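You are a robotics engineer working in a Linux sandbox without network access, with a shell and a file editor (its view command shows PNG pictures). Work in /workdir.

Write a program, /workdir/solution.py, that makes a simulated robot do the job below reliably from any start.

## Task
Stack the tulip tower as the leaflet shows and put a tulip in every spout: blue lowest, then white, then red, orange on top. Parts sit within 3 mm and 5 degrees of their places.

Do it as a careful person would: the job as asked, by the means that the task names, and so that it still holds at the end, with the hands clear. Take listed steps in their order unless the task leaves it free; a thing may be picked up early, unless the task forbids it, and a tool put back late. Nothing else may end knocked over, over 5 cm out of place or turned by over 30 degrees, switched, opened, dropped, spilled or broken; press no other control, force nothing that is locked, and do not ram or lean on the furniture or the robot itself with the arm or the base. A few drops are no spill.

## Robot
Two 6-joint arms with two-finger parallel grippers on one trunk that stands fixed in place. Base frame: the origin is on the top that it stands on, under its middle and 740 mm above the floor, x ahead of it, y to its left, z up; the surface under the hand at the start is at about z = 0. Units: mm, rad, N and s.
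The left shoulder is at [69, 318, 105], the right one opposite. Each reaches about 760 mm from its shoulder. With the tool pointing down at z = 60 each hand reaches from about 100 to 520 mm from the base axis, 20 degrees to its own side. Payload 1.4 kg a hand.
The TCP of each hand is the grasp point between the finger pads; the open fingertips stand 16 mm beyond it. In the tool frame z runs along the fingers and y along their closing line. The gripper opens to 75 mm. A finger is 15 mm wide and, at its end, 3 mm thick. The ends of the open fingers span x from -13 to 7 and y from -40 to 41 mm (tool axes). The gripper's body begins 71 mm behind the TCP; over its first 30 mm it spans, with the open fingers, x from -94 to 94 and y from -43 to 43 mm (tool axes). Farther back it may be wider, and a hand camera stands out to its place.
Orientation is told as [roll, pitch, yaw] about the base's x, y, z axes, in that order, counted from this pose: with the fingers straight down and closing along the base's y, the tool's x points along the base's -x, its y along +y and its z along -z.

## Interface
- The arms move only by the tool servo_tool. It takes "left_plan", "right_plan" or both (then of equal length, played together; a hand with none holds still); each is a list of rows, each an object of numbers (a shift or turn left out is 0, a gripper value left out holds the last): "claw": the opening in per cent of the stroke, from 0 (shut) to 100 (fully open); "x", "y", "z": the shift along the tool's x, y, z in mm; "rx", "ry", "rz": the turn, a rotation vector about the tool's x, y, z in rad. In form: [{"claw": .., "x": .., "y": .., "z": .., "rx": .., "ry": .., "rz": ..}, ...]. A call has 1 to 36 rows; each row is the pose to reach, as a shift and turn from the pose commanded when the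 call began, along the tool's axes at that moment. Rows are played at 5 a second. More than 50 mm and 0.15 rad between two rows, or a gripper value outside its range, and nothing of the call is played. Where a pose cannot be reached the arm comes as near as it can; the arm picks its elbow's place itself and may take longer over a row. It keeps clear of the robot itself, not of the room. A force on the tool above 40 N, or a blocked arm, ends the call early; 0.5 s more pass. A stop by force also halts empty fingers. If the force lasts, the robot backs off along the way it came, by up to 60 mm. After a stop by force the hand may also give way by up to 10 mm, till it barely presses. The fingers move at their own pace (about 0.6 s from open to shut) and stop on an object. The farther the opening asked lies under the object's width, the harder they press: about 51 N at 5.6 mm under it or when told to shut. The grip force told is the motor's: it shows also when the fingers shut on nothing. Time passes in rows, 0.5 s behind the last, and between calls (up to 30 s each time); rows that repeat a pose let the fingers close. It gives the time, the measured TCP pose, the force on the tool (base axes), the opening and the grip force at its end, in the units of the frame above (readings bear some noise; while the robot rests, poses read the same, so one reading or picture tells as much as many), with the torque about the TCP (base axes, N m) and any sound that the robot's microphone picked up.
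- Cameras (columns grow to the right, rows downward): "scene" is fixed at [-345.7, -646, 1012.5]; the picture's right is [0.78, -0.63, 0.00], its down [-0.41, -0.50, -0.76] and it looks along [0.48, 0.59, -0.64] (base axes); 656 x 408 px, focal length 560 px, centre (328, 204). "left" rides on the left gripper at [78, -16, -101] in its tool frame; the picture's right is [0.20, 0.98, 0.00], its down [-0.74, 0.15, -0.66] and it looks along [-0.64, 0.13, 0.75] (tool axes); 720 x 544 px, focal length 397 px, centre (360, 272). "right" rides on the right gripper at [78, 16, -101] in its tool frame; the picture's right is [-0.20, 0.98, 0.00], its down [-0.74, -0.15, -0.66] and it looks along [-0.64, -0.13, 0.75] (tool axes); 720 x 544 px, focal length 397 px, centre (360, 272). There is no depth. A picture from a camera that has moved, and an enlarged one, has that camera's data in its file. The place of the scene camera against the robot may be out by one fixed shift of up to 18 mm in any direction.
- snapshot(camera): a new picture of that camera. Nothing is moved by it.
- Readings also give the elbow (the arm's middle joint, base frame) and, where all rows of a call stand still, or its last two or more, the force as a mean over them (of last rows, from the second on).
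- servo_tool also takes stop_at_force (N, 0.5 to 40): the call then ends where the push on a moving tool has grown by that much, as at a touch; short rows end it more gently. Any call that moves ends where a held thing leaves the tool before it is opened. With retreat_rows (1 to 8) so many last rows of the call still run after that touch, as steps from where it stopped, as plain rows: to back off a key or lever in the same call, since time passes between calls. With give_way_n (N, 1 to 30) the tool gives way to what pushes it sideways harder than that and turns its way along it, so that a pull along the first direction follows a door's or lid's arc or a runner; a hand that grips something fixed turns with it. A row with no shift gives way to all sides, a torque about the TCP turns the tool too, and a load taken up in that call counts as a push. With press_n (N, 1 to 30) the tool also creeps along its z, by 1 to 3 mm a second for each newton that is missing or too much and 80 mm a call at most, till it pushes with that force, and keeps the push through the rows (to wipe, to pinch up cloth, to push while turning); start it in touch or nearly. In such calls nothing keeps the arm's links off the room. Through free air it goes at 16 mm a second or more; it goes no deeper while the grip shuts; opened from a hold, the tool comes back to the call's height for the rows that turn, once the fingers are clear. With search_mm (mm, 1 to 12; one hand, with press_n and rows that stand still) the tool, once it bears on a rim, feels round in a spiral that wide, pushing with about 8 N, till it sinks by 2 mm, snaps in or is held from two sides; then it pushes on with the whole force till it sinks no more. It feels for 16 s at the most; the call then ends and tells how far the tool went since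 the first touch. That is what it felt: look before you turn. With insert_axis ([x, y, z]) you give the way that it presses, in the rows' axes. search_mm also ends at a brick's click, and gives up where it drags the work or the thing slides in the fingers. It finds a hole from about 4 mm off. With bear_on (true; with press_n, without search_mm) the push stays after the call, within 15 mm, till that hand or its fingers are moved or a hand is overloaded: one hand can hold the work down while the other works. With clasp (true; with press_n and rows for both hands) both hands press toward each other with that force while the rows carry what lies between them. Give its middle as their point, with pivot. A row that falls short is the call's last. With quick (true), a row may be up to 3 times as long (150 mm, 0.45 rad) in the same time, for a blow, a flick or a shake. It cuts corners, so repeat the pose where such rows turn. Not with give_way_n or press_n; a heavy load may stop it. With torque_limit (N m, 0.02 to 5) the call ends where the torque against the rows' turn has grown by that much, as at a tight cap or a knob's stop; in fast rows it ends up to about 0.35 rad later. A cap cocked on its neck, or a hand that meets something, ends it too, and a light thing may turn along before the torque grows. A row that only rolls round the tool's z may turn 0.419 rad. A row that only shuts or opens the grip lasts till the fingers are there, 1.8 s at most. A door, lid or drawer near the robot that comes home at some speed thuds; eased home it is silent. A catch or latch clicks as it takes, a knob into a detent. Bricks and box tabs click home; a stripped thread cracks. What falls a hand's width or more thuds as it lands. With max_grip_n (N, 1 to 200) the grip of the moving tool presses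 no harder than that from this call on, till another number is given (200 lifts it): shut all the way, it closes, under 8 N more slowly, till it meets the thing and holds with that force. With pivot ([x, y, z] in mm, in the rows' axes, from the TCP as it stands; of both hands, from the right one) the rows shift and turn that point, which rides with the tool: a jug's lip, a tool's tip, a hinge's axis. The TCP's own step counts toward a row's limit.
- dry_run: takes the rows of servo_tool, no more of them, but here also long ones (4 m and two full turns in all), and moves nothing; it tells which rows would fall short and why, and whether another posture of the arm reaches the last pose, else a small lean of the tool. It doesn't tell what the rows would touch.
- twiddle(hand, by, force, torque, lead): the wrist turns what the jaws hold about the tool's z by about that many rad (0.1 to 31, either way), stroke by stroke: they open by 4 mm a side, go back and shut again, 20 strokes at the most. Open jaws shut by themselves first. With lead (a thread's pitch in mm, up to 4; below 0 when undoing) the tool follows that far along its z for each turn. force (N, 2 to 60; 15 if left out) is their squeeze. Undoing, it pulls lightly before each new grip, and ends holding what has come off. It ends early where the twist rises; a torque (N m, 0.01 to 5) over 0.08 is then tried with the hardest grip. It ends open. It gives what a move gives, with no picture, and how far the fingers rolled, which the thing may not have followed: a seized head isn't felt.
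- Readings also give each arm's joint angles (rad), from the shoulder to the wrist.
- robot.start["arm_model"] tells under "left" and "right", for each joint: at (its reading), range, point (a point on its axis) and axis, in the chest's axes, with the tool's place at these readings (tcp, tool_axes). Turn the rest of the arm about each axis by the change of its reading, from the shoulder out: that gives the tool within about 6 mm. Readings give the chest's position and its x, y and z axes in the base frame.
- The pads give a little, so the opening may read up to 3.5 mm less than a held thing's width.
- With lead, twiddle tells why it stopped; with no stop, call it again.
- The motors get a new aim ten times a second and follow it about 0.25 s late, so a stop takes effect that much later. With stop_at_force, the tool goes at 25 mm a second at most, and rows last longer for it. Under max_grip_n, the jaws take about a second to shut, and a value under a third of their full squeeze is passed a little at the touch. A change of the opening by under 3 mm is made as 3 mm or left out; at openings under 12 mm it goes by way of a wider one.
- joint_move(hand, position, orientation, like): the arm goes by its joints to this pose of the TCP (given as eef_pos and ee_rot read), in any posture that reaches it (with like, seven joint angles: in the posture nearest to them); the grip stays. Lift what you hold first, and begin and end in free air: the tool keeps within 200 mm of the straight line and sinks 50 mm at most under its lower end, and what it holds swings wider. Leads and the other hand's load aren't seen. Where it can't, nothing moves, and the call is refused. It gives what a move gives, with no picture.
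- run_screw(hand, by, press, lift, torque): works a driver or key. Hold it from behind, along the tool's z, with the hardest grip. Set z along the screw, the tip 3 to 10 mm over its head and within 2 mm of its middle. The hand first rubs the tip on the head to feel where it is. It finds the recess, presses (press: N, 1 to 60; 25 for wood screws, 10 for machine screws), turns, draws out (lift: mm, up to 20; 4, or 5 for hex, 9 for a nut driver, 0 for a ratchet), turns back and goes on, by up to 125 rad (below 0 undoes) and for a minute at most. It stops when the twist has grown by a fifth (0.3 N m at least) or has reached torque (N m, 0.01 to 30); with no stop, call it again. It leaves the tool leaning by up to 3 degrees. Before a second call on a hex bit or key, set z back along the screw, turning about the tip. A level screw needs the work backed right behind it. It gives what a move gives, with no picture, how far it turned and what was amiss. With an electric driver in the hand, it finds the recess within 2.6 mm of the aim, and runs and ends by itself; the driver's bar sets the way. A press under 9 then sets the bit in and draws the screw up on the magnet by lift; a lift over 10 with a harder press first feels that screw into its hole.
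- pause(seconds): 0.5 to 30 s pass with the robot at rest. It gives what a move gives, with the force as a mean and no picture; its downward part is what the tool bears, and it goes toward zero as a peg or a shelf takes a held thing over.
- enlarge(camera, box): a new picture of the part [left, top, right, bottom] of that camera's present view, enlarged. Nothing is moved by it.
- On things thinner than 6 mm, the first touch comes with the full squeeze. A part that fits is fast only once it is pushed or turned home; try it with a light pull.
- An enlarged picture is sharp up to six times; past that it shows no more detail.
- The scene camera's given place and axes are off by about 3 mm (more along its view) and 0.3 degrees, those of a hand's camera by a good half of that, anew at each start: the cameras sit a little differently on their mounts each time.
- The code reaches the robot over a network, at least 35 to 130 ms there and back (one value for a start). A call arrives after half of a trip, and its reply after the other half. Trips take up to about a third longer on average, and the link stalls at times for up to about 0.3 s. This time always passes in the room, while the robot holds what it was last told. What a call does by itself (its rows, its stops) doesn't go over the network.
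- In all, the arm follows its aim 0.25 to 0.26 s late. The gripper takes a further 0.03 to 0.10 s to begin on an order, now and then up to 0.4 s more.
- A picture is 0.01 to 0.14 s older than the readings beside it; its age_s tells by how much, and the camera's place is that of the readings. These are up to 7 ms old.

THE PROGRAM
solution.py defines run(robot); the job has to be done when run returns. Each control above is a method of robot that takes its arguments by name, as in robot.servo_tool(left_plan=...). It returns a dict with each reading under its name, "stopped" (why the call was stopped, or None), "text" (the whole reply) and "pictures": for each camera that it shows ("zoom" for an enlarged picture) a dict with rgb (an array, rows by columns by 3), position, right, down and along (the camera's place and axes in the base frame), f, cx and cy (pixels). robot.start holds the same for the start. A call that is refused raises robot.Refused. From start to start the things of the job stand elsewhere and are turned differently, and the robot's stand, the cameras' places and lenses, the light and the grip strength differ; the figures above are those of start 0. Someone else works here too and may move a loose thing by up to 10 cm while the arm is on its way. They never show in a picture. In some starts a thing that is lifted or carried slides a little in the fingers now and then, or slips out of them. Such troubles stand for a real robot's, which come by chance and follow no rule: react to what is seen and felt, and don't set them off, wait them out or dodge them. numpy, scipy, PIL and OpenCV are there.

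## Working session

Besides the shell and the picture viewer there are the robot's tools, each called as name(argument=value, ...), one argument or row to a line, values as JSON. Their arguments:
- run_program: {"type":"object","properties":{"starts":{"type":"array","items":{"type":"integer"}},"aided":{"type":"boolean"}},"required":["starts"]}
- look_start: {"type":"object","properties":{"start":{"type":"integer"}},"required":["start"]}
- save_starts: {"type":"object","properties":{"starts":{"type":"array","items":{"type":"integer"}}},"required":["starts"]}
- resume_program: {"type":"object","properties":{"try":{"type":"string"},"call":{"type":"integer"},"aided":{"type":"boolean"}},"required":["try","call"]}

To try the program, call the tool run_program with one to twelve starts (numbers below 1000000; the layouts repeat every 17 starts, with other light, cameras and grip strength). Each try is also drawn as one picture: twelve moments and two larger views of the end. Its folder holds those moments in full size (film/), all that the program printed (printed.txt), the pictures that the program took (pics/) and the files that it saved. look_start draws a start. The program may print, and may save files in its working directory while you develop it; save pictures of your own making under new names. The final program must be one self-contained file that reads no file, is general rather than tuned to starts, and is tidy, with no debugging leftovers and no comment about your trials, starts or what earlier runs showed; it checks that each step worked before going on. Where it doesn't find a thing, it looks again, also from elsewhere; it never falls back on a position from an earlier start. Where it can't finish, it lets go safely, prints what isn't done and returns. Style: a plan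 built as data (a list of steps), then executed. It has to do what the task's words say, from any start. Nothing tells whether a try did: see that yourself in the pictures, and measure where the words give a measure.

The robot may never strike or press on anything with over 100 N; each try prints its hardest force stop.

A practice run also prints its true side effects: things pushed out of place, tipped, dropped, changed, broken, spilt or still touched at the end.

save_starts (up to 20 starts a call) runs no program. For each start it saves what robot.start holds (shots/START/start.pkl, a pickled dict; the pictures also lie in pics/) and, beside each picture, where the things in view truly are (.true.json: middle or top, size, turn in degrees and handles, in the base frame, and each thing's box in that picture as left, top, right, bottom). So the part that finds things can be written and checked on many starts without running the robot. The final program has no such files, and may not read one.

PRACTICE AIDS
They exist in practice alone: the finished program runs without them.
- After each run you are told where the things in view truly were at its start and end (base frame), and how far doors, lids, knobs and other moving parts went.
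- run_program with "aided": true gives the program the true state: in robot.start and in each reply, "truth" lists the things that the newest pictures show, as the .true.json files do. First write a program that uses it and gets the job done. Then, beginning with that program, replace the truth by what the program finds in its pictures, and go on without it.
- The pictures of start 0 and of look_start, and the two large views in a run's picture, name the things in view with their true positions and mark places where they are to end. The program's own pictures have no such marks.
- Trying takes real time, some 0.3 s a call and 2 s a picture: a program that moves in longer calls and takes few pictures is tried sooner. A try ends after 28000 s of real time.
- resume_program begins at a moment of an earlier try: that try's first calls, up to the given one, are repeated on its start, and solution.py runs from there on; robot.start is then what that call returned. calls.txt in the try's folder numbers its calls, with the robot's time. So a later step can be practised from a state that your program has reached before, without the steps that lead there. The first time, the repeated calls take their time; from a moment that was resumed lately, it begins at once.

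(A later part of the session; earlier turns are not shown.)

```bash
sed -n 560,1080p /workdir/solution.py
```

```text
        paint[BLACK] = ramp(-light, -110, -60) * ramp(-abs(cool), -0.45, -0.25)
        paint[PAINTED] = np.maximum(paint[WHITE], 0.7 * paint[BLUE])
        paint[BLOSSOM] = np.max([paint[k] for k in TULIPS], 0)
        self.paint = np.array(paint)

    def paint_at(self, paints, pixels):
        x, y = np.moveaxis(np.clip(np.rint(pixels).astype(int), 0, self.size - 1), -1, 0)
        return self.paint[paints, y, x]

    def agreement(self, edges, pixels, gap):
        """How well the paints on the two sides of pixels (edges by any number) are those expected."""
        step = edges.normals[:, None] * gap
        first, second = edges.paints[:, :1], edges.paints[:, 1:]
        a, b = self.paint_at(first, pixels - step), self.paint_at(second, pixels + step)
        spill_a = self.paint_at(first, pixels + step) * (first != OTHER)
        spill_b = self.paint_at(second, pixels - step) * (second != OTHER)
        spill = np.where((first == OTHER) | (second == OTHER), spill_a + spill_b, spill_a * spill_b)
        return a * b * (1 - 0.75 * spill) * self.shows(pixels)


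class Edges:
    """The edge points of a shape that a view can see, with the paints expected on their two sides."""

    def __init__(self, view, shape, pose, solids, most=500):
        rows = shape.edges(place(inv(pose), view.eye))
        points = place(pose, rows[:, :3])
        tangents, towards, facing = (rows[:, k:k + 3] @ pose[:3, :3].T for k in (3, 6, 9))
        sight, pixels = unit(points - view.eye), view.project(points)
        painted = norm(facing) > 0
        keep = np.flatnonzero(view.shows(pixels, -0.15 * view.size[1]) & (norm(np.cross(sight, tangents)) > 0.25)
                              & (~painted | (np.sum(sight * facing, 1) < -0.25)))
        if len(keep) > 3 * most:
            keep = keep[np.sort(np.argsort(keep * 0.618034 % 1)[:3 * most])]
        points, pixels, painted = points[keep], pixels[keep], painted[keep]
        normals = unit(view.project(points + 0.1 * tangents[keep]) - pixels)[:, ::-1] * [-1, 1]
        normals[np.sum((view.project(points + 0.1 * towards[keep]) - pixels) * normals, 1) < 0] *= -1
        depth = norm(points - view.eye)
        gap = normals * np.maximum(1.1 * view.f / depth, 0.7)[:, None]
        hit, which = solids.cast(view.eye, view.rays(np.r_[pixels - gap, pixels + gap]))
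        hit, which = hit.reshape(2, -1).T - depth[:, None], which.reshape(2, -1).T
        paints = np.where(which < 0, OTHER, solids.paints[which])
        paints[painted] = WHITE, BLUE
        paints[(paints == BEECH) & ~np.isin(paints[:, ::-1], (BEECH, OTHER))] = OTHER
        plain = np.where(paints == PAINTED, WHITE, paints)
        alike = plain[:, 0] == plain[:, 1]
        clear = solids.cast(view.eye, unit(points - view.eye), 0.7)[0] > depth - 0.3
        seen = clear & (hit.max(1) > -4) & (hit.min(1) > -9) & (hit.min(1) < 6) & (plain != BLACK).all(1)
        seen = np.flatnonzero(seen)
        seen = seen[np.sort(np.argsort(seen * 0.618034 % 1)[:most])]
        self.rows, self.points, self.pixels, self.normals = keep[seen], points[seen], pixels[seen], normals[seen]
        self.paints, self.weights = paints[seen], np.where(alike, 0.3, 1.0)[seen]
        self.sided = norm(towards[self.rows]) > 0
        self.scale = view.f / np.median(depth) if len(depth) else 1.0

    def pull(self, view):
        """Pixels along each normal for a shift of its point."""
        local = (self.points - view.eye) @ view.pose[:3, :3]
        pull = np.c_[self.normals, -np.sum(self.normals * local[:, :2], 1) / local[:, 2]] * view.f / local[:, 2:]
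        return pull @ view.pose[:3, :3].T

    def profile(self, view, reach, step):
        """Offsets along the normals, how sharply the picture changes there, and how well its paints agree."""
        offsets = np.arange(-reach - step, reach + 1.5 * step, step)
        pixels = (self.pixels[:, None] + self.normals[:, None] * offsets[:, None]).astype(np.float32)
        aside = (self.normals[:, None, ::-1] * [1.2, -1.2]).astype(np.float32)
        rgb = sum(cv2.remap(view.smooth, pixels + k * aside, None, cv2.INTER_LINEAR, borderMode=cv2.BORDER_REPLICATE)
                  for k in (-1, 0, 1)) / 3
        tone = np.moveaxis(tones(rgb), 0, -1) * (1, 0.9, 1.2)
        change = norm(tone[:, 2:] - tone[:, :-2]) / min(step, 1.5)
        steep = change ** 0.35 * norm(rgb[:, 2:] - rgb[:, :-2]) ** 0.65
        peak = steep / (ndimage.maximum_filter1d(steep, 2 * round(1.5 / step) + 1) + 1e-6)
        strength = change ** 2 / (change ** 2 + 0.15 ** 2) * peak ** 6
        gap = max(1.8, step, min(0.7 * self.scale, 3))
        return offsets[1:-1], strength, view.agreement(self, pixels[:, 1:-1], gap)


def match(view, edges, blur):
    """For each edge: the offset to the picture's edge within about blur pixels, the trust in it, and its score.

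    The score asks less of the paints than the trust does, as shadows and glare change them.
    """
    blur = max(blur, 0.7 * edges.scale)
    offsets, strength, agreement = edges.profile(view, 2.5 * blur + 1, max(0.5, blur / 5))
    strength = strength * np.exp(-0.5 * (offsets / blur) ** 2)
    trust = strength * (0.04 + 0.96 * agreement)
    sharp = trust ** 2 + 1e-12
    return sharp @ offsets / sharp.sum(1), trust.max(1), np.max(strength * (0.65 + 0.35 * agreement), 1)


def best_shifts(view, groups, reach, warps=np.zeros((1, 1, 2))):
    """The shifts in the picture that lay groups of edges best on its paints, and how well they lie then.

    They share a shift of up to reach pixels, and differ by one of the warps (groups by any number).
    """
    step = max(reach / 14, 1.2)
    half = int(reach / step)
    cells = np.indices((2 * half + 1,) * 2).reshape(2, -1).T
    grid, score = (cells - half) * step, 0
    for edges, warp in zip(groups, warps):
        field = edges.weights @ view.agreement(edges, edges.pixels[:, None] + grid, 1.2 * step)
        score += ndimage.map_coordinates(field.reshape(2 * half + 1, -1), (cells[:, None] + warp / step).T, order=1,
                                         mode="nearest")
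    warp, cell = np.unravel_index(np.argmax(score * (1 - 0.15 * (norm(grid) / reach) ** 2)), score.shape)
    return grid[cell] + warps[:, warp], score[warp, cell] / (sum(edges.weights.sum() for edges in groups) + 5)


def unswollen(values, weights):
    """Values without most of their weighted mean: blur and light make all outlines swell or shrink together."""
    total = weights.sum() + 1e-9
    return values - (1 - (1 + SWELL ** 2 * total) ** -0.5) * np.multiply.outer(weights > 0, weights @ values / total)


def solids_of(bodies):
    return Solids((body.shape, body.pose) for body in bodies)


@dataclass
class Search:
    """Coarse steps that range over shares of the doubt, then fine ones within so many pixels.

    Slack is how many times its play is added to the doubt of a free-standing body.
    """
    scopes: tuple
    blurs: tuple
    slack: float = 0.0


class Fit:
    """Moves the doubtful bodies and cameras till the shapes lie on the pictures' edges.

    Sightings are pairs of a view and bodies that are sought in it together, as far off as the doubt allows.
    Others are bodies that may hide them.
    """

    def __init__(self, sightings, others, search):
        self.sightings, self.views = sightings, list(dict.fromkeys(view for view, _ in sightings))
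        sought = [body for _, bodies in sightings for body in bodies]
        free = dict.fromkeys(link for body in sought + [view.camera for view in self.views] for link in body.chain())
        self.slots = {body: slice(6 * k, 6 * k + 6) for k, body in enumerate(free)}
        self.bodies, self.rng = dict.fromkeys(sought + list(others)), np.random.default_rng(0)
        self.before, self.found = self.state(), {}
        self.run(search)

    def state(self):
        return {body: (body.local, body.doubt) for body in self.slots}

    def restore(self, state):
        for body, (local, doubt) in state.items():
            body.local, body.doubt = local, doubt

    def run(self, search):
        self.doubt = linalg.block_diag(*[doubt + search.slack * body.play * (body.parent is None)
                                         for body, (_, doubt) in self.before.items()])
        known, self.found = np.linalg.inv(self.doubt), {}
        for scope, blur in [(scope, 0) for scope in search.scopes] + [(0, blur) for blur in search.blurs]:
            normal, solids = known.copy(), solids_of(self.bodies)
            pull = known @ np.ravel([offset(body.local, self.before[body][0], body.anchor) for body in self.slots])
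            for view, bodies in self.sightings:
                for rows, gaps, weights in self.measure(view, bodies, solids, scope, blur):
                    normal += rows.T @ (rows * weights[:, None])
                    pull += rows.T @ (weights * gaps)
            doubt = np.linalg.inv(normal)
            for body, slot in self.slots.items():
                body.local, body.doubt = nudged(body.local, doubt[slot] @ pull, body.anchor), doubt[slot, slot]

    def improve(self, search, afresh=()):
        """Searches on, for some bodies afresh, and goes back to the present poses unless that is clearly better."""
        state, found, score = self.state(), self.found, self.score()
        self.restore({body: self.before[body] for body in afresh})
        self.run(search)
        if self.score() < score + 0.015:
            self.restore(state)
            self.found = found

    def measure(self, view, bodies, solids, scope, blur):
        """Rows of the least squares problem; without blur, from a search for all the bodies at once."""
        near = [body for body in bodies
                if view.shows(view.project(body.centre), -body.shape.reach * view.scale(body.centre))]
        most = min(1200 // (len(near) + 2), 360) // (1 if blur else 2)
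        groups = {body: Edges(view, body.shape, body.pose, solids, most) for body in near}
        groups = {body: edges for body, edges in groups.items() if len(edges.points)}
        self.found.update({(view, body): np.zeros(3) for body in bodies})
        shifts = self.seek(view, groups, scope) if groups and scope else {}
        for body, edges in groups.items():
            gaps, trust, score = match(view, edges, blur) if blur else (edges.normals @ shifts[body], 1.0, 1.0)
            expected = edges.weights * view.shows(edges.pixels)
            self.found[view, body] = np.array([np.sum(expected * value) for value in (1, trust, score)])
            rows = (edges.pull(view)[:, None] @ self.relative(body, view.camera, edges.points))[:, 0]
            weights = expected * trust / (2 + (0.5 * edges.scale) ** 2 + ((blur or 8) - 1.5) ** 2)
            yield *(unswollen(values, weights * edges.sided) for values in (rows, gaps)), weights

    def seek(self, view, groups, scope):
        """The shift in the picture of each body's edges, from among those that the doubt allows."""
        steps = self.rng.multivariate_normal(0 * self.doubt[0], self.doubt, 120, check_valid="ignore")
        steps *= np.linspace(0, 1, len(steps))[:, None] ** 0.3 * scope * 1.3
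        middles = {body: edges.points.mean(0)[None] for body, edges in groups.items()}
        moves = np.array([view.project(middle + steps @ self.relative(body, view.camera, middle)[0].T)
                          - view.project(middle) for body, middle in middles.items()])
        sizes = [edges.weights.sum() for edges in groups.values()]
        common, scale = np.average(moves, 0, sizes), np.average([edges.scale for edges in groups.values()], 0, sizes)
        reach = min(4 * scope * scale + 3 * common.std(0).max(), 100 * scale)
        return dict(zip(groups, best_shifts(view, groups.values(), reach, moves - common)[0]))

    def relative(self, body, other, points):
        """The shift of points of one body against another, for steps of all that is fitted."""
        rows = np.zeros((len(points), 3, 6 * len(self.slots)))
        for owner, sign in ((body, 1), (other, -1)):
            for link in owner.chain():
                if link in self.slots:
                    rows[..., self.slots[link]] += sign * link.lever(points)
        return rows

    def tally(self, bodies=None, view=None):
        """How many edges should show, and the sums of their trust and score; of some bodies or one view if given."""
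        return sum((row for (seer, body), row in self.found.items()
                    if view in (None, seer) and (bodies is None or body in bodies)), np.zeros(3))

    def score(self, bodies=None, view=None):
        count, _, score = self.tally(bodies, view)
        return score / (count + 8)

    def shows(self, bodies=None, view=None):
        """Whether bodies show plainly in a view, or in any."""
        return any(self.score(bodies, each) > PLAIN for each in ([view] if view else self.views))

    def denies(self, bodies=None, view=None):
        """Whether bodies should show and don't."""
        return self.tally(bodies, view)[0] > 45 and not self.shows(bodies, view)

    def dissent(self, view):
        """The share of a view's edges that belong to bodies which it denies."""
        denied = [body for body in self.bodies if self.denies([body], view)]
        return self.tally(denied, view)[0] / (self.tally(view=view)[0] + 1)


# ---------------------------------------------------------------- vision: finding things on the table

SEEN, SURE = 0.27, 0.45


@dataclass(eq=False)
class Thing(Body):
    """A body of a kind. If it is seated, seat is that seat on the parent, and rest how it should lie there."""
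    kind: Kind = None
    seat: np.ndarray = None
    rest: np.ndarray = None

    def become(self, other):
        vars(self).update(vars(other))

    def paint_as(self, kind):
        self.kind, self.shape = kind, kind.shape

    def loosen(self):
        """Allows for what may have changed since it was last seen."""
        if self.seat is None:
            self.doubt = self.doubt + self.play
        else:
            self.local, self.doubt = self.rest, self.play


def turned(doubt, pose):
    """A doubt in a pose's own axes, told in those of its parent."""
    both = np.kron(np.eye(2), pose[:3, :3])
    return both @ doubt @ both.T


def seated(kind, parent, seat):
    """A thing in a seat of another; in a leaning seat it droops."""
    play = spread(0.5, (1.8, 1.8, 1)) if kind.is_tulip else spread((0.5, 0.5, 0.3), (0.25, 0.25, 1.2))
    rest = nudged(seat, np.r_[0, 0, 0, unit(np.cross(EZ, seat[:3, 2])) * DROOP], place(seat, 12 * EZ))
    return Thing(rest, turned(play, seat), kind.shape, 12 * EZ, parent, turned(play, seat), kind, seat, rest)


def table_doubt(thing, shift, turn):
    """The doubt about a thing that rests on the table."""
    upright = abs(thing.local[2, 2]) > 0.99
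    doubt = spread((shift, shift, 0.3 if upright else 1.5), (0.1, 0.1, turn) if upright else (2, 2, turn))
    return doubt + spread((0, 0, 2), (0.3, 1.5, 0)) * (thing.shape is LEAFLET.shape)


def standing(kind, pose=np.eye(4), shift=2.0, turn=1.0):
    play = spread((0.8, 0.8, 0), (0, 0, 0.12 if kind is PLINTH else 0.4))
    thing = Thing(pose, shape=kind.shape, kind=kind, play=play)
    thing.doubt = table_doubt(thing, shift, turn)
    return thing


def full_holder():
    """A holder, with a tulip surmised in each hole."""
    holder = standing(HOLDER)
    return [holder] + [seated(SOME_TULIP, holder, seat) for seat in HOLDER.seats["hole"]]


def whole(group):
    """The kind of the first of some things, with the others on it."""
    root, shape = group[0], Shape()
    if len(group) == 1:
        return copy.copy(root.kind)
    for thing in group:
        shape.add(thing.shape, inv(root.pose) @ thing.pose)
    return Kind(root.kind.name, shape.done(), root.kind.telltales, 1)


def leads(view, kind, spots, known):
    """The spots at which a kind's telltale paints show outside the known bodies, best first and well apart."""
    mask = np.zeros(view.size[::-1], np.uint8)
    for body in known:
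        for corners in body.shape.corners:
            points = place(body.pose, corners)
            if ((points - view.eye) @ view.pose[:3, 2]).min() > 5:
                cv2.fillConvexPoly(mask, cv2.convexHull(np.rint(view.project(points)).astype(np.int32)), 1)
    mask = cv2.dilate(mask, np.ones((5, 5), np.uint8))
    points = spots + EZ * (12 if kind.is_tulip else kind.shape.middle[2])
    points = points[view.shows(view.project(points))]
    pixels, covers = view.project(points), []
    for paint, share in itertools.product(kind.telltales, (0.4, 0.75)):
        half = share * kind.shape.reach * view.scale(points)[:, None]
        (x0, y0), (x1, y1) = (np.clip(np.rint(pixels + way * half), 0, view.size).astype(int).T for way in (-1, 1))
        total = cv2.integral(view.paint[paint] * (1 - mask))
        covers.append((total[y1, x1] - total[y0, x1] - total[y1, x0] + total[y0, x0]) / (4 * half[:, 0] ** 2))
    strength, found = np.exp(np.log(np.maximum(covers, 0.0005)).mean(0)), []
    while len(points) and strength.max() > 0.012 and len(found) < 8:
        found.append(points[strength.argmax()] * (1, 1, 0))
        strength = strength * (norm(points - points[strength.argmax()]) > max(0.8 * kind.shape.reach, 50))
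    return found


def guesses(view, kind, spot, rests):
    """Poses of a kind near a spot, each with how well it lies on the picture's paints."""
    for rest in rests:
        whole = 360 // kind.turns if abs(rest[2, 2]) > 0.99 else 360
        for yaw in np.arange(-30, 31, 10) if kind.shape is LEAFLET.shape else np.arange(0, whole, 15):
            pose = spin(EZ * yaw * DEG) @ rest
            middle = spot + place(pose, kind.shape.middle) * EZ
            pose = shifted(pose, middle - place(pose, kind.shape.middle))
            edges = Edges(view, kind.shape, pose, Solids([(kind.shape, pose)]), 110)
            if len(edges.points):
                shift, score = best_shifts(view, [edges], max(42, 0.55 * kind.shape.reach) * edges.scale)
                ray = view.rays(view.project(middle[None]) + shift)[0]
                if ray[2] < -0.1:
                    yield score, shifted(pose, view.eye + ray * (middle - view.eye)[2] / ray[2] - middle)


def recognise(view, kinds, spot, known, fallen):
    """The share of edges that show, the kind and the pose of what fits best near a spot.

    A pose that is partly hidden counts for less, as less speaks for it.
    """
    results, sight = [(0, None, None)], np.r_[unit(spot - view.eye), 0, 0, 0]
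    for kind in kinds:
        options = guesses(view, kind, spot, kind.rests if fallen else kind.rests[:1])
        for _, pose in sorted(options, key=lambda option: -option[0])[:4 if fallen else 3]:
            trial, thing = view.at(view.pose), standing(kind, pose, 0.06 * kind.shape.reach, 8)
            trial.camera.pivot, trial.camera.doubt = np.zeros(3), np.outer(sight, sight) * 12 ** 2 + spread(0.01, 0.001)
            fit = Fit([(trial, [thing])], known, Search((1,), (8, 6, 4, 3, 2, 2)))
            count, trust, _ = fit.tally()
            share = trust / (count + 5) * ramp(count, 20, 80)
            bare = trial.sees(place(thing.pose, kind.shape.vertices[::3]), solids_of(known)).mean()
            results.append((min(share, SEEN + (share - SEEN) * bare), kind, thing.pose))
    return max(results, key=lambda result: result[0])


# ---------------------------------------------------------------- the arms' build

SIDES = {"left": 1, "right": -1}
JOINTS = [0, 1, 3, 4, 5, 6]
SHOULDER = np.array([60, 300, 105.0])
UPPER_ARM, FOREARM, WRIST = 264.0, np.array([245, 0, 60.0]), 74.0
LINK_STEPS = np.array([(0, 0, 0), (20, 0, 0), (0, 0, UPPER_ARM), FOREARM, (WRIST, 0, 0), (0, 0, 0)])
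LINK_AXES = [2, 1, 1, 1, 2, 0]
TOOL = frame((166.3, 0, -44), rot(EY * np.pi / 2))
JOINT_ZERO = np.array([0, 0, np.pi / 2, 0, np.pi / 2, 0])


def joint_signs(side):
    """From the joint readings to angles about the links' own axes."""
    return np.array([-side, 1, 1, 1, side, -side])


def link_frames(side, angles):
    """For rows of six angles: the frames of the six links, and that of the tool."""
    angles = np.atleast_2d(angles)
    pose, frames = frame(SHOULDER * [1, side, 1]), []
    for k, axis in enumerate(LINK_AXES):
        i, j = (axis + 1) % 3, (axis + 2) % 3
        step = np.tile(frame(LINK_STEPS[k]), (len(angles), 1, 1))
        step[:, i, i] = step[:, j, j] = np.cos(angles[:, k])
        step[:, j, i], step[:, i, j] = np.sin(angles[:, k]), -np.sin(angles[:, k])
        pose = pose @ step
        frames.append(pose)
    return np.stack(frames + [pose @ TOOL], 1)


def link_angles(side, poses):
    """The elbow-up angles for rows of tool poses; NaN where out of reach."""
    wrist = np.reshape(poses, (-1, 4, 4)) @ inv(TOOL)
    x, y, z = (wrist[:, :3, 3] - SHOULDER * [1, side, 1]).T
    swing = np.arctan2(y, x)
    turn = rot(-swing[:, None] * EZ) @ wrist[:, :3, :3]
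    pitch, yaw = np.arctan2(-turn[:, 2, 0], turn[:, 0, 0]), np.arcsin(np.clip(turn[:, 1, 0], -1, 1))
    roll = np.arctan2(-turn[:, 1, 2], turn[:, 1, 1])
    out, up = np.hypot(x, y) - LINK_STEPS[1, 0] - WRIST * np.cos(pitch), z + WRIST * np.sin(pitch)
    length = norm(FOREARM)
    cos = (out ** 2 + up ** 2 - UPPER_ARM ** 2 - length ** 2) / (2 * UPPER_ARM * length)
    bend = np.arccos(np.where(abs(cos) <= 1, cos, np.nan))
    shoulder = np.arctan2(out, up) - np.arctan2(length * np.sin(bend), UPPER_ARM + length * np.cos(bend))
    elbow = bend + np.arctan2(FOREARM[2], FOREARM[0]) - np.pi / 2
    return np.stack([swing, shoulder, elbow, pitch - shoulder - elbow, yaw, roll], 1)


def plain_shape(boxes=(), rods=()):
    """A dark shape from boxes (low, high) and rods (start, end, radius); the rods are its beads."""
    shape = Shape()
    for low, high in boxes:
        shape.box(low, high, BLACK, bevel=None)
    for start, end, radius in rods:
        length = norm(np.subtract(end, start))
        shape.lathe(along(start, np.subtract(end, start)), [(-0.5 * radius, radius, BLACK),
                                                            (length + 0.5 * radius, radius, BLACK)], outlined=False)
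        shape.string(start, end, radius * 1.08)
    return shape


def finger_shape():
    """One finger, its pad at y = 0 and its back toward +y."""
    shape = Shape()
    rows = [(16, -4, 2.5), (-17, -35, 7), (-36, -53, 14.5), (-52, -80, 21), (-56, -94, 21), (-68, -94, 21)]
    for pair in zip(rows, rows[1:]):
        shape.hull([(x, y, z) for z, back, thick in pair for x in (back, 7) for y in (0, thick)], BLACK)
    heights, backs, thicks = np.array(rows[::-1]).T
    for z in (14, 7, -1, -10, -20, -32, -45, -58):
        back, radius = np.interp(z, heights, backs), np.interp(z, heights, thicks) / 2
        shape.string((back + radius, radius, z), (7 - radius, radius, z), radius, max(2.2 * radius, 8))
    return shape.done()


def hand_shape(side):
    camera = np.array([88, -17 * side, -110])
    shape = plain_shape([((-94, -40, -88), (8, 40, -66)), (camera - (13, 13, 14), camera + (13, 13, 14))],
                        [((-43, 0, -104), (-43, 0, -175), 29), ((-18, -4 * side, -122), (72, -14 * side, -114), 5)])
    for y in (-28, -9, 9, 28):
        shape.string((-82, y, -77), (-4, y, -77), 14, 20)
    shape.string((-80, 0, -98), (-80, 0, -98), 18)
    shape.string(camera, camera, 17)
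    return shape.done()


FINGER, MIRRORED = finger_shape(), np.diag([1.0, -1, 1, 1])
HANDS = {side: hand_shape(side) for side in SIDES.values()}
LINKS = {1: plain_shape(rods=[((0, 0, 70), (0, 0, 215), 36), ((0, -34, 264), (0, 34, 264), 38)]).done(),
         2: plain_shape(rods=[((10, -22, 10), (60, -22, 60), 27), ((10, 22, 10), (60, 22, 60), 27),
                              ((80, 0, 58), (225, 0, 60), 35)]).done(),
         3: plain_shape(rods=[((0, 0, 0), (45, 0, 10), 36), ((74, 0, 35), (74, 0, 72), 31)]).done()}
PEDESTAL = plain_shape([((-42, -100, -105), (36, 100, -101))])
PEDESTAL.lathe(np.eye(4), [(*row, BLACK) for row in ((-105, 42), (-42, 42), (-22, 60), (20, 60), (45, 45))],
               outlined=False)
PEDESTAL.done()
MAST = plain_shape(rods=[((0, 0, 0), (0, 0, 35), 46), ((-14, 0, 60), (-162, 0, 534), 24),
                         ((-162, 0, 534), (-162, 0, 740), 28)]).done()


def arm_shapes(side, frames, gap):
    """The arm's shapes at their poses, for one row of link frames."""
    tool = frames[6]
    return ([(shape, frames[link]) for link, shape in LINKS.items()] + [(HANDS[side], tool)]
            + [(FINGER, tool @ frame(EY * gap / 2)), (FINGER, tool @ MIRRORED @ frame(EY * gap / 2))])


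# ---------------------------------------------------------------- an arm: where it truly is, and how to move it

class Trouble(Exception):
    """Something is not as the step expects it."""


USUAL_ANGLES = np.array([0, 0.3, -0.3, 0.7, 0, 0])
SAFE_ANGLES = np.array([(-2, -2, -1.15, -2, -1.35, -3), (2, 2, 2, 2, 1.35, 3)])
FRICTION_LEAD = np.array([6, 13, 14, 14, 12, 10]) / 1000
JERK = 0.002
STIFFNESS = np.array([80, 80, 80, 13, 10, 10]) * 1000.0
GRIP_FORCE = 45
SURPRISE = 25
JOINT_SETS = np.array(list(itertools.product((0, 1), repeat=6)))[1:]
ERROR_SIZES = np.r_[[3 * DEG] * 6, [0.008] * 6, [0.006] * 6, [0.0015] * 6,
                    13, 13, 5, [0.3 * DEG] * 3, [2.5] * 3, [0.2 * DEG] * 3, [1.2] * 3, [0.25 * DEG] * 3]
OFFSETS, GAINS, BOWS, BACKLASH, STAND, WRIST_FIT, LOCAL = (slice(k, k + 6) for k in range(0, 42, 6))


def step_pose(step):
    return frame(step[..., :3], rot(step[..., 3:]))


def pose_step(pose):
    return np.concatenate([pose[..., :3, 3], rotvec(pose[..., :3, :3])], -1)


class Arm:
    """One arm. It learns the errors of its readings from its camera and leads its joints past their friction.

    Motor angles are those that are read and commanded; angles and poses are the true ones.
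    """

    def __init__(self, robot, name):
        self.robot, self.name, self.side = robot, name, SIDES[name]
        self.shoulder = SHOULDER * [1, self.side, 1]
        ranges = np.array(robot.start["arm_model"][name]["range"])[JOINTS]
        self.limits = np.sort((ranges.T - JOINT_ZERO) * joint_signs(self.side), 0)
        self.errors, self.doubt = np.zeros(len(ERROR_SIZES)), np.diag(ERROR_SIZES ** 2)
        self.errors[BACKLASH] = -0.0012
        self.way, self.sag, self.slack = np.zeros(6), np.zeros(6), FRICTION_LEAD.copy()
        self.tool = Body(self.told_pose(robot.start), pivot=np.zeros(3), play=spread(1.2, 0.25))
        self.camera = Body(inv(self.tool.local) @ camera_pose(robot.start["pictures"][name]), parent=self.tool)
        self.lens = Lens(name, robot.start["pictures"][name], self.camera)
        self.motors = self.aim = link_angles(self.side, self.tool.local)[0]
        self.load, self.hold, self.sore = None, 0.0, []
        self.read(robot.start)

    def told_pose(self, reply):
        turn = Rotation.from_euler("xyz", reply[self.name + "_ee_rot"]).as_matrix()
        return frame(reply[self.name + "_eef_pos"], turn @ TOOL_DOWN)
```

```bash
sed -n 1080,1560p /workdir/solution.py
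```

```text
    def bend(self, motors, way, errors):
        out = motors - USUAL_ANGLES
        return errors[..., OFFSETS] + (errors[..., GAINS] + errors[..., BOWS] * out) * out + errors[..., BACKLASH] * way

    def motors_for(self, angles, way=0):
        return angles - self.bend(angles - self.errors[OFFSETS], way, self.errors)

    def frames(self, angles, errors=None):
        errors = self.errors if errors is None else errors
        frames = step_pose(errors[..., STAND])[..., None, :, :] @ link_frames(self.side, angles)
        frames[:, 6] = frames[:, 6] @ step_pose(errors[..., WRIST_FIT] + errors[..., LOCAL])
        return frames

    def solve(self, poses, margin=0.0):
        """The angles for tool poses; NaN where they are out of reach or within margin of a joint's stop."""
        hand = step_pose(self.errors[WRIST_FIT] + self.errors[LOCAL])
        angles = link_angles(self.side, inv(step_pose(self.errors[STAND])) @ poses @ inv(hand))
        angles[~(self.leeway(angles) > margin)] = np.nan
        return angles

    def leeway(self, angles):
        """How far the nearest stop is; the arm's dead points count as stops."""
        motors = self.motors_for(angles)
        low, high = np.maximum(self.limits[0], SAFE_ANGLES[0]), np.minimum(self.limits[1], SAFE_ANGLES[1])
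        pitch = np.cumsum(motors[..., 1:4], -1)
        out = (LINK_STEPS[1, 0] + UPPER_ARM * np.sin(pitch[..., 0]) + FOREARM[0] * np.cos(pitch[..., 1])
               + FOREARM[2] * np.sin(pitch[..., 1]) + WRIST * np.cos(pitch[..., 2]))
        return np.minimum(np.minimum(motors - low, high - motors).min(-1) - 0.02, (out - 40) / 200)

    def read(self, reply):
        motors = link_angles(self.side, self.told_pose(reply))[0]
        keep = np.ones(len(ERROR_SIZES))
        keep[LOCAL] = np.exp(-norm(motors - self.motors) / 0.3)
        self.errors = self.errors * keep
        self.doubt = self.doubt * np.outer(keep, keep) + np.diag((1 - keep ** 2) * ERROR_SIZES ** 2)
        self.doubt[LOCAL, LOCAL] += spread(0.3, 0.05)
        self.motors, self.gap = motors, reply[self.name + "_finger_gap"]
        self.predict()

    def predict(self):
        tries = self.errors + np.r_[[0 * ERROR_SIZES], np.diag(ERROR_SIZES) * 1e-3]
        angles = self.motors + self.bend(self.motors, self.way, tries)
        frames = self.frames(angles, tries)
        self.angles, self.links, tools = angles[0], frames[0], frames[:, 6]
        steps = np.c_[tools[1:, :3, 3] - tools[0, :3, 3], rotvec(tools[1:, :3, :3] @ tools[0, :3, :3].T)]
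        self.effects = steps.T / (ERROR_SIZES * 1e-3)
        self.tool.local, self.tool.doubt = tools[0], self.effects @ self.doubt @ self.effects.T

    def learn(self):
        """Takes over what a fit has found out about the tool's pose; a surprise puts the earlier lessons in doubt."""
        found, change = self.tool.local, offset(self.links[6], self.tool.local, self.links[6, :3, 3])
        if change @ np.linalg.solve(self.effects @ self.doubt @ self.effects.T, change) > SURPRISE:
            self.doubt = self.doubt + np.diag((0.15 * ERROR_SIZES) ** 2)
        expected = self.effects @ self.doubt @ self.effects.T
        gain = self.doubt @ self.effects.T @ np.linalg.inv(expected)
        self.doubt = self.doubt - gain @ (expected - self.tool.doubt) @ gain.T
        for _ in range(2):
            self.errors = self.errors + gain @ offset(self.links[6], found, self.links[6, :3, 3])
            self.predict()

    def shapes(self, links=None):
        links = self.links if links is None else links
        return arm_shapes(self.side, links, self.gap)

    def bodies(self):
        back = inv(self.links[6])
        return [Body(back @ pose, shape=shape, parent=self.tool) for shape, pose in self.shapes()]

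    @property
    def spare(self):
        """The extra room that the doubt about its place calls for."""
        return min(2 * np.sqrt(np.linalg.eigvalsh(self.tool.doubt[:3, :3])[-1]), 25)

    def take_command(self):
        """Makes the commanded pose known, by a joint move to where the hand is."""
        pose = link_frames(self.side, self.motors)[0, 6]
        self.aim, self.way, self.sag = self.motors, np.zeros(6), np.zeros(6)
        like = np.insert(self.motors * joint_signs(self.side) + JOINT_ZERO, 2, 0)
        turn = Rotation.from_matrix(pose[:3, :3] @ TOOL_DOWN).as_euler("xyz")
        with contextlib.suppress(self.robot.Refused):
            self.robot.joint_move(hand=self.name, position=pose[:3, 3].tolist(), orientation=turn.tolist(),
                                  like=like.tolist())
        self.read(self.robot.pause(seconds=0.5))

    def rows(self, aims):
        """The rows of a call for commanded motor angles; their turns go on counting past half a turn."""
        poses = link_frames(self.side, np.r_[[self.aim], aims])[:, 6]
        steps = pose_step(inv(poses[0]) @ poses[1:])
        for before, turn in zip(steps[:, 3:], steps[1:, 3:]):
            turn[:] = min(turn, turn - 2 * np.pi * unit(turn), key=lambda option: norm(option - before))
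        return [dict(zip(("x", "y", "z", "rx", "ry", "rz"), row)) for row in steps.tolist()]

    def allows(self, path):
        """Whether the robot's own controller would let the arm go along a path."""
        aims = self.motors_for(path[np.unique(np.linspace(0, len(path) - 1, 30).astype(int))])
        try:
            verdict = self.robot.dry_run(**{self.name + "_plan": self.rows(aims)})
        except self.robot.Refused:
            return False
        return self.name + " hand would fall short" not in verdict

    def play(self, aims, opening=None, **options):
        """Plays rows of commanded motor angles, with more put between those that lie too far apart."""
        ends = np.r_[[self.aim], aims]
        poses = link_frames(self.side, ends)[:, 6]
        steps = pose_step(inv(poses[:-1]) @ poses[1:])
        counts = np.maximum(norm(steps[:, :3]) / 46, norm(steps[:, 3:]) / 0.135).astype(int) + 2
        aims = np.concatenate([np.linspace(*pair)[1:] for pair in zip(ends, ends[1:], counts)])
        while len(aims):
            rows = self.rows(aims[:36])
            rows = list(itertools.takewhile(lambda row: norm([row["rx"], row["ry"], row["rz"]]) < 2.4, rows))
            if opening is not None:
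                rows = [dict(row, claw=float(np.clip(opening / OPEN_GAP * 100, 0, 100))) for row in rows]
            try:
                reply = self.robot.servo_tool(**{self.name + "_plan": rows}, **options)
            except self.robot.Refused as refusal:
                self.take_command()
                raise Trouble(f"the {self.name} arm refused: {refusal}") from None
            self.aim, aims = aims[len(rows) - 1], aims[len(rows):]
            self.read(reply)
            if reply["stopped"] or "out of reach" in reply["text"] or abs(self.motors - self.aim).max() > 0.08:
                self.take_command()
                raise Trouble(f"the {self.name} arm stopped: {reply['stopped'] or 'it fell short'}")

    def jaws(self, opening):
        if abs(opening - self.gap) > 3:
            self.play(np.array([self.aim] * 2), opening, max_grip_n=GRIP_FORCE)

    def burden(self, path):
        """How far the load's weight holds each motor back, for rows of angles."""
        if not self.load:
            return 0
        tries = path[:, None] + 1e-3 * np.eye(7, 6)
        centre = np.r_[place(self.load.local, self.load.shape.middle), 1]
        heights = (self.frames(tries.reshape(-1, 6))[:, 6, 2] @ centre).reshape(-1, 7)
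        return (heights[:, :6] - heights[:, 6:]) / 1e-3 * self.load.kind.weight / STIFFNESS

    def drive(self, path, opening=None, extra=0.0, free=True):
        """Goes through rows of angles with each moving motor ahead by its friction, and ends without that lead."""
        path = np.where(abs(path - self.angles).max(0) > 0.0015, path, self.angles)
        motors, ways, reached, way = [], [], self.angles, np.zeros(6)
        for angles in path:
            going = abs(angles - reached) > 0.001
            way, reached = np.where(going, np.sign(angles - reached), way), np.where(going, angles, reached)
            self.way = np.where(going, way, self.way)
            motors.append(self.motors_for(reached, self.way))
            ways.append(way)
        aims = [self.motors + 0.6 * ways[0] * self.slack] + list(motors + np.array(ways) * (self.slack + extra))
        far = abs(motors[-1] - self.motors).max() > 0.15
        aims = np.array(aims + aims[-1:] * 2 + motors[-1:])
        self.play(aims + self.sag + self.burden(aims), opening)
        if free:
            short = np.clip(motors[-1] - self.motors, -0.015, 0.015) + way * extra
            self.sag = self.sag + (0.35 if far else 0.15) * short
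            self.slack = np.clip(self.slack + 0.1 * short * way, 0.4 * FRICTION_LEAD, 2 * FRICTION_LEAD)

    def settle(self, pose, point, tolerance, axis=np.zeros(3)):
        """Trims the tool toward a pose with the few joints that help most, as the joints move by jerks.

        What counts is the error at a point, and less so along an axis if one is given.
        """
        weights = np.zeros((6, 6))
        weights[:3] = (np.eye(3) - 0.6 * np.outer(axis, axis)) @ self.tool.lever(point[None])[0]
        weights[3:, 3:] = 40 * np.eye(3)
        owed = np.zeros(6)
        for _ in range(8):
            error = weights @ offset(self.tool.pose, pose, self.tool.anchor)
            if norm(error) < tolerance:
                break
            effects = weights @ self.effects[:, OFFSETS] * JOINT_SETS[:, None]
            changes = np.linalg.pinv(effects) @ error
            left = norm(error - (effects @ changes[..., None])[..., 0]) ** 2
            costs = left + np.sum((JERK * effects) ** 2, (1, 2)) + np.sum((15 * changes) ** 2, 1)
            change, before = changes[costs.argmin()], self.angles
            self.drive((before + change)[None], extra=np.maximum(owed * np.sign(change), 0))
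            owed = np.where(abs(self.angles - before) < 0.5 * abs(change), owed + 0.002 * np.sign(change), 0)
        return norm(weights @ offset(self.tool.pose, pose, self.tool.anchor))

    def line(self, start, end, step):
        change = offset(start, end, start[:3, 3])
        count = int(max(norm(change[:3]), 250 * norm(change[3:])) / step) + 1
        return self.solve(np.array([blend(start, end, (k + 1) / count) for k in range(count)]))

    def glide(self, pose, step=5.0, free=True, least=1.0):
        """Moves the tool straight to a pose, or a least share of the way, step mm a row; free if it touches nothing."""
        path = self.line(self.tool.pose, pose, step)
        within = np.cumprod(~np.isnan(path[:, 0])).astype(bool)
        if within.mean() < least:
            raise Trouble(f"the {self.name} arm can't reach")
        self.drive(path[within], free=free)


# ---------------------------------------------------------------- clearance and paths

LEVERS = np.array([380, 400, 330, 240, 190, 110.0])
WORK_AREA = np.array([(-260, -700, 0), (740, 800, 900)])
ROOM, CRUISE, ARM_GAP = 26.0, 138.0, 25.0
GAZE = rot(EX * 17 * DEG)[:, 2]


def travel(a, b):
    """About how far the hand's parts go between two sets of angles."""
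    return norm((a - b) * LEVERS)


class Space:
    """The clearance of one arm, with its fingers at an opening and perhaps a load, from obstacles and the other arm."""

    def __init__(self, arm, obstacles, opening, load=None, partner=()):
        self.arm, self.solids, self.partner = arm, Solids(obstacles), Solids(partner)
        jaw = frame(EY * opening / 2)
        carried = [(HANDS[arm.side], np.eye(4), 2), (FINGER, jaw, 0), (FINGER, MIRRORED @ jaw, 0)]
        carried += [(*load, 0)] if load else []
        self.beads = {link: shape.beads + (0, 0, 0, 4) for link, shape in LINKS.items()}
        self.beads[1] = self.beads[1][self.beads[1][:, 2] > 180]
        self.beads[6] = np.concatenate([np.c_[place(pose, shape.beads[:, :3]), shape.beads[:, 3] + spare]
                                        for shape, pose, spare in carried])
        self.radii = np.concatenate([beads[:, 3] for beads in self.beads.values()])

    def points(self, angles, beads=None):
        frames = self.arm.frames(angles)
        return np.concatenate([rows[:, :3] @ frames[:, link, :3, :3].transpose(0, 2, 1) + frames[:, link, None, :3, 3]
                               for link, rows in (beads or self.beads).items()], 1)

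    def height(self, angles):
        return (self.points(angles)[..., 2] - self.radii).min(1)

    def clearance(self, angles, most=60.0):
        points = self.points(angles)
        flat, most = points.reshape(-1, 3), np.tile(self.radii + most, len(points))
        gaps = np.minimum(self.solids.distance(flat, most), self.partner.distance(flat, most + ARM_GAP) - ARM_GAP)
        inside = np.minimum(points - WORK_AREA[0], WORK_AREA[1] - points).min(2)
        gaps = np.minimum(gaps.reshape(len(points), -1), inside)
        upper, hand = self.points(angles, {1: LINKS[1].beads}), points[:, -len(self.beads[6]):]
        own = norm(hand[:, :, None] - upper[:, None]) - self.beads[6][:, 3:] - LINKS[1].beads[:, 3]
        return np.minimum((gaps - self.radii).min(1), own.min((1, 2)))

    def routes(self, start, goal, rng):
        """Corners of clear paths above all loose things. It asks less near ends that are tight or low."""
        ends, spare = np.array([start, goal]), self.arm.spare
        given, heights = self.clearance(ends), self.height(ends) - 8
        given = np.minimum(0.7 * given, given - 1.5)

        def roomy(rows, room):
            away = travel(rows[:, None], ends)
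            high = self.height(rows) >= np.minimum(CRUISE + spare, np.min(heights + 0.2 * away, 1))
            needed = np.minimum(room + spare, np.min(given + 0.15 * away, 1))
            return high & (self.clearance(rows, room + spare + 1) >= needed) & (self.arm.leeway(rows) > -0.02)

        for room, count in ((ROOM, 0), (ROOM, 50), (0.7 * ROOM, 120), (0.4 * ROOM, 250)):
            nodes = start + (goal - start) * rng.choice([0, 0, 0.3, 0.5, 0.7, 1, 1], (count, 1))
            nodes += (rng.normal(size=(count, 6)) + (0, -1, 0, 0, 0, 0)) * rng.uniform(15, 130, (count, 1)) / LEVERS
            nodes = nodes[self.arm.leeway(nodes) > 0.03]
            nodes = np.r_[ends, nodes[roomy(nodes, room)] if len(nodes) else nodes]
            costs, checked = travel(nodes[:, None], nodes) + 60, set()
            for _ in range(1 + count):
                before = csgraph.dijkstra(costs, indices=1, return_predecessors=True)[1]
                if before[0] < 0:
                    break
                corners = [0]
                while corners[-1] != 1:
                    corners.append(before[corners[-1]])
                for a, b in zip(corners, corners[1:]):
                    if (a, b) not in checked:
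                        if not roomy(np.linspace(nodes[a], nodes[b], int(costs[a, b] / 22) + 2), room).all():
                            costs[a, b] = costs[b, a] = 0
                            break
                        checked.add((a, b))
                else:
                    yield nodes[corners]
                    break

    def pace(self, corners):
        """Rows along the corners: slow near them and near obstacles."""
        rows = []
        for start, end in zip(corners, corners[1:]):
            length = travel(start, end)
            marks = np.linspace(0, length, int(length / 25) + 2)
            gaps = self.clearance(np.linspace(start, end, len(marks)))
            done = 0.0
            while done < length:
                ease = 8 + 0.7 * min(done, length - done)
                done = min(length, done + np.clip(min(ease, 1.2 * np.interp(done + 10, marks, gaps)), 8, 45))
                rows.append(start + (end - start) * done / length)
        return np.array(rows or corners[-1:])


def airy_postures(arm, rng):
    """Many postures by chance, with the hand well above the table."""
    angles = rng.uniform((-1.9, -1.1, -1.1, -0.6, -1.15, -1.6), (1.9, 1.0, 1.2, 1.5, 1.15, 1.6), (20000, 6))
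    tools = arm.frames(angles)[:, 6]
    inside = np.all((tools[:, :3, 3] > (40, -640, 160)) & (tools[:, :3, 3] < (600, 740, 520)), 1)
    return angles[inside & (tools[:, 2, 2] < 0.1) & (arm.leeway(angles) > 0.08)]


def facing(arm, postures, target, count):
    """So many of the postures as have a target nearest to the middle of the camera's free view."""
    sights = (inv(arm.frames(postures)[:, 6] @ arm.camera.local) @ np.r_[target, 1])[:, :3]
    return postures[np.argsort(angle_between(sights, GAZE) + (norm(sights) < 190))[:count]]


# ---------------------------------------------------------------- the bench: what is known of it, and looking at it

SPOTS = np.array([(x, y, 0.0) for x in range(60, 670, 15) for y in range(-600, 760, 15)])
CHINA = [PLINTH, LARGE, MEDIUM, SMALL, SPIRE]
LEAFLET_ZONE = Shape()
LEAFLET_ZONE.hull([(x, y, z) for x, z in ((400, 0), (540, 275), (800, 275), (800, 0)) for y in (-700, 800)], BLACK)
LEAFLET_ZONE.done()
BLOSSOM_POINTS = np.concatenate([ring(8) * radius + EZ * z for radius in (3, 7) for z in (93, 99, 105)])
STEM_POINTS = EZ * np.arange(28, 80, 2)[:, None]
FINE, NEAR = Search((), (4, 3, 2, 1.5)), Search((1,), (8, 6, 4, 3, 2, 1.5))
WIDER = [Search((1, 0.4, 0.15), (12, 9, 7, 5, 4, 3, 2, 1.5), 4),
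         Search((2, 0.8, 0.3), (16, 12, 9, 7, 5, 4, 3, 2, 1.5), 16)]


def spots_near(point):
    return SPOTS[norm(SPOTS - point * (1, 1, 0)) < 170]


class Bench:
    """The robot, the things whose places it knows, and the groups of things that it misses, by their kinds."""

    def __init__(self, robot):
        self.robot, self.rng = robot, np.random.default_rng(0)
        self.arms = [Arm(robot, name) for name in SIDES]
        self.postures = {arm: np.concatenate([airy_postures(arm, self.rng) for _ in range(6)]) for arm in self.arms}
        picture = robot.start["pictures"]["scene"]
        self.scene = Lens("scene", picture, Body(camera_pose(picture), pivot=np.zeros(3)))
        self.things, self.missing, self.clues, self.surveyed = [], {}, [], False

    def other(self, arm):
        return self.arms[1 - self.arms.index(arm)]

    def nearest_arm(self, point):
        return min(self.arms, key=lambda arm: norm(point - arm.shoulder))

    def all(self, *kinds):
        return [thing for thing in self.things if thing.kind in kinds]

    def group(self, thing):
        """A thing with all that sits on it."""
        return [thing] + [other for other in self.things if thing in other.chain()[1:]]

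    def landmarks(self):
        """The things to fit pictures by. Tulips that are only surmised serve while the holders are still full."""
        unfit = (LEAFLET, SOME_TULIP) if self.surveyed else (LEAFLET,)
        return [thing for thing in self.things if thing.kind not in unfit]

    def attach(self, thing, arm):
        """A thing goes over into a hand."""
        thing.local, thing.parent, thing.seat = inv(arm.tool.pose) @ thing.pose, arm.tool, None
        thing.pivot, arm.load, arm.hold = place(inv(thing.local), 3 * EZ), thing, arm.gap
        thing.doubt = thing.play = spread((1.5, 1, 1.5), (1.5, 2.5, 1.5) if thing.kind.is_tulip else (0.7, 2, 0.7))

    def forget(self, thing):
        """Takes a thing out of its hand, and with all on it out of what is known or missed."""
        group = next((group for group in self.missing.values() if group[0] is thing), self.group(thing))
        self.things = [other for other in self.things if other not in group]
        self.missing = {kind: others for kind, others in self.missing.items() if thing not in others}
        for arm in self.arms:
            arm.load = None if arm.load is thing else arm.load
        return group

    def put(self, thing, where):
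        """Notes that a thing is about at a place; that it sits well there remains to be seen."""
        self.things = self.forget(thing) + self.things
        if where.parent:
            thing.become(seated(thing.kind, where.parent, where.seat))
            thing.seat, thing.doubt = None, spread(2, 3)
        else:
            thing.become(standing(thing.kind, where.seat, 4, 5))

    def lose(self, thing, places=()):
        """Notes that a thing is missing, with all that sits on it, and at which places it might be."""
        self.clues.append((thing, thing.centre, places))
        group = self.forget(thing)
        thing.become(standing(thing.kind))
        self.missing[whole(group)] = group

    def fixtures(self):
        stands = [arm.errors[STAND] for arm in self.arms]
        return [(MAST, step_pose(np.mean(stands, 0)))] + [
            (PEDESTAL, step_pose(stand) @ frame(arm.shoulder)) for arm, stand in zip(self.arms, stands)]

    def bodies(self):
        """All that can hide something."""
        fixed = [Body(pose, shape=shape) for shape, pose in self.fixtures()]
        return self.things + fixed + [body for arm in self.arms for body in arm.bodies()]

    def scenery(self, but=()):
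        """All that stands in the arms' way."""
        unknown = [] if self.all(LEAFLET) else [(LEAFLET_ZONE, np.eye(4))]
        return self.fixtures() + unknown + [(thing.shape, thing.pose) for thing in self.things if thing not in but]

    def space(self, arm, avoid=(), alone=False):
        """The room of an arm, in which the other one is also avoided at some postures, or not at all."""
        other, load = self.other(arm), arm.load and (arm.load.shape, arm.load.local)
        shapes = [shape for links in other.frames(np.array([other.angles, *avoid])) for shape in other.shapes(links)]
        return Space(arm, self.scenery([arm.load]), arm.gap, load, [] if alone else shapes)

    def move(self, arm, goals, insist=True):
        """Takes an arm to the first of some postures to which there is a clear way; the other may have to make way."""
        space = self.space(arm)
        for goal in goals:
            if travel(goal, arm.angles) < 1:
                return
            for corners in space.routes(arm.angles, goal, self.rng):
                path = space.pace(corners)
                if arm.allows(path):
                    return arm.drive(path)
        if not insist:
            raise Trouble(f"no clear way for the {arm.name} arm")
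        space, other = self.space(arm, alone=True), self.other(arm)
        corners = next((corners for goal in goals for corners in space.routes(arm.angles, goal, self.rng)), goals)
        way = np.concatenate([np.linspace(*pair, 5) for pair in zip(corners, np.roll(corners, -1, 0))])
        self.station(other, lambda lens, _: other.side * lens.eye[1] / 3000, avoid=way, insist=False)
        self.move(arm, goals, False)

    def station(self, arm, merit, targets=(), avoid=(), company=None, insist=True):
        """Takes an arm to a clear posture of high merit that faces one of the targets, if there are any.

        The merit is a function of its lens there and of the solids that would then be about, with company in
        place of the other arm if given.
        """
        space, postures = self.space(arm, avoid), self.rng.permutation(self.postures[arm])[:20000]
        options = [facing(arm, postures, target, 450 // len(targets)) for target in targets]
        options = np.concatenate(options + [postures[:40 if options else 300]])
        options = np.r_[[arm.angles], self.rng.permutation(options)]
        room = np.minimum(space.clearance(options) - ROOM, space.height(options) - CRUISE) - arm.spare
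        options = options[room >= min(5, room.max())][:200]
        rest = self.scenery() + (company or self.other(arm).shapes())
        merits = [merit(arm.lens.at(links[6] @ arm.camera.local), Solids(rest + arm.shapes(links)))
                  for links in arm.frames(options)]
        away = travel(options, arm.angles)
        self.move(arm, options[np.argsort(away / 6000 + 0.03 * (away > 1) - merits)[:4]], insist)

    def picture(self, lens, centre=None, radius=None):
        """A new picture, enlarged to a ball if one is given."""
        zoom = 1 if centre is None else min(lens.size[1] / 2 / (radius * lens.scale(centre)), 6)
        if zoom < 1.3:
            picture = self.robot.snapshot(camera=lens.name)["pictures"][lens.name]
        else:
            half = lens.size / 2 / zoom
            middle = np.clip(lens.project(centre), half, lens.size - half)
            box = np.rint([middle - half, middle + half]).astype(int).ravel().tolist()
            picture = self.robot.enlarge(camera=lens.name, box=box)["pictures"]["zoom"]
        if lens is not self.scene:
            return View(lens.name, picture, lens.camera)
        return View(lens.name, picture, Body(np.eye(4), spread(2, 0.03), pivot=np.zeros(3), parent=lens.camera))

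    def fit(self, views, groups, needed=(), wider=WIDER):
        """Fits groups of things to views, without the views that don't agree.

        Gives the fit if the needed things show, each with what sits on it.
        """
        for thing in {link for group in groups for body in group for link in body.chain() if isinstance(link, Thing)}:
            thing.loosen()
        fit = Fit([(view, group) for view in views for group in groups], self.bodies(), NEAR)
        for afresh in filter(None, (fit.slots, [arm.load for arm in self.arms if arm.load in fit.slots])):
            fit.improve(FINE, afresh)
        wanted = [self.group(thing) for thing in needed]

        def agrees(view, dissent):
            if any(fit.denies(group, view) for group in wanted):
                return False
            return not fit.denies(view=view) and fit.dissent(view) <= dissent

        for search in wider:
            if not (wanted and all(map(fit.shows, wanted)) and all(agrees(view, 0.15) for view in views)):
                fit.improve(search)
        sound = [view for view in views
                 if agrees(view, 0.6 if any(fit.shows(group, view) for group in wanted) else 0.3)]
        if sound == views and all(map(fit.shows, wanted or [None])):
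            for arm in self.arms:
                if arm.tool in fit.slots:
                    arm.learn()
            return fit
        fit.restore(fit.before)
        return self.fit(sound, groups, needed) if 0 < len(sound) < len(views) else None
```

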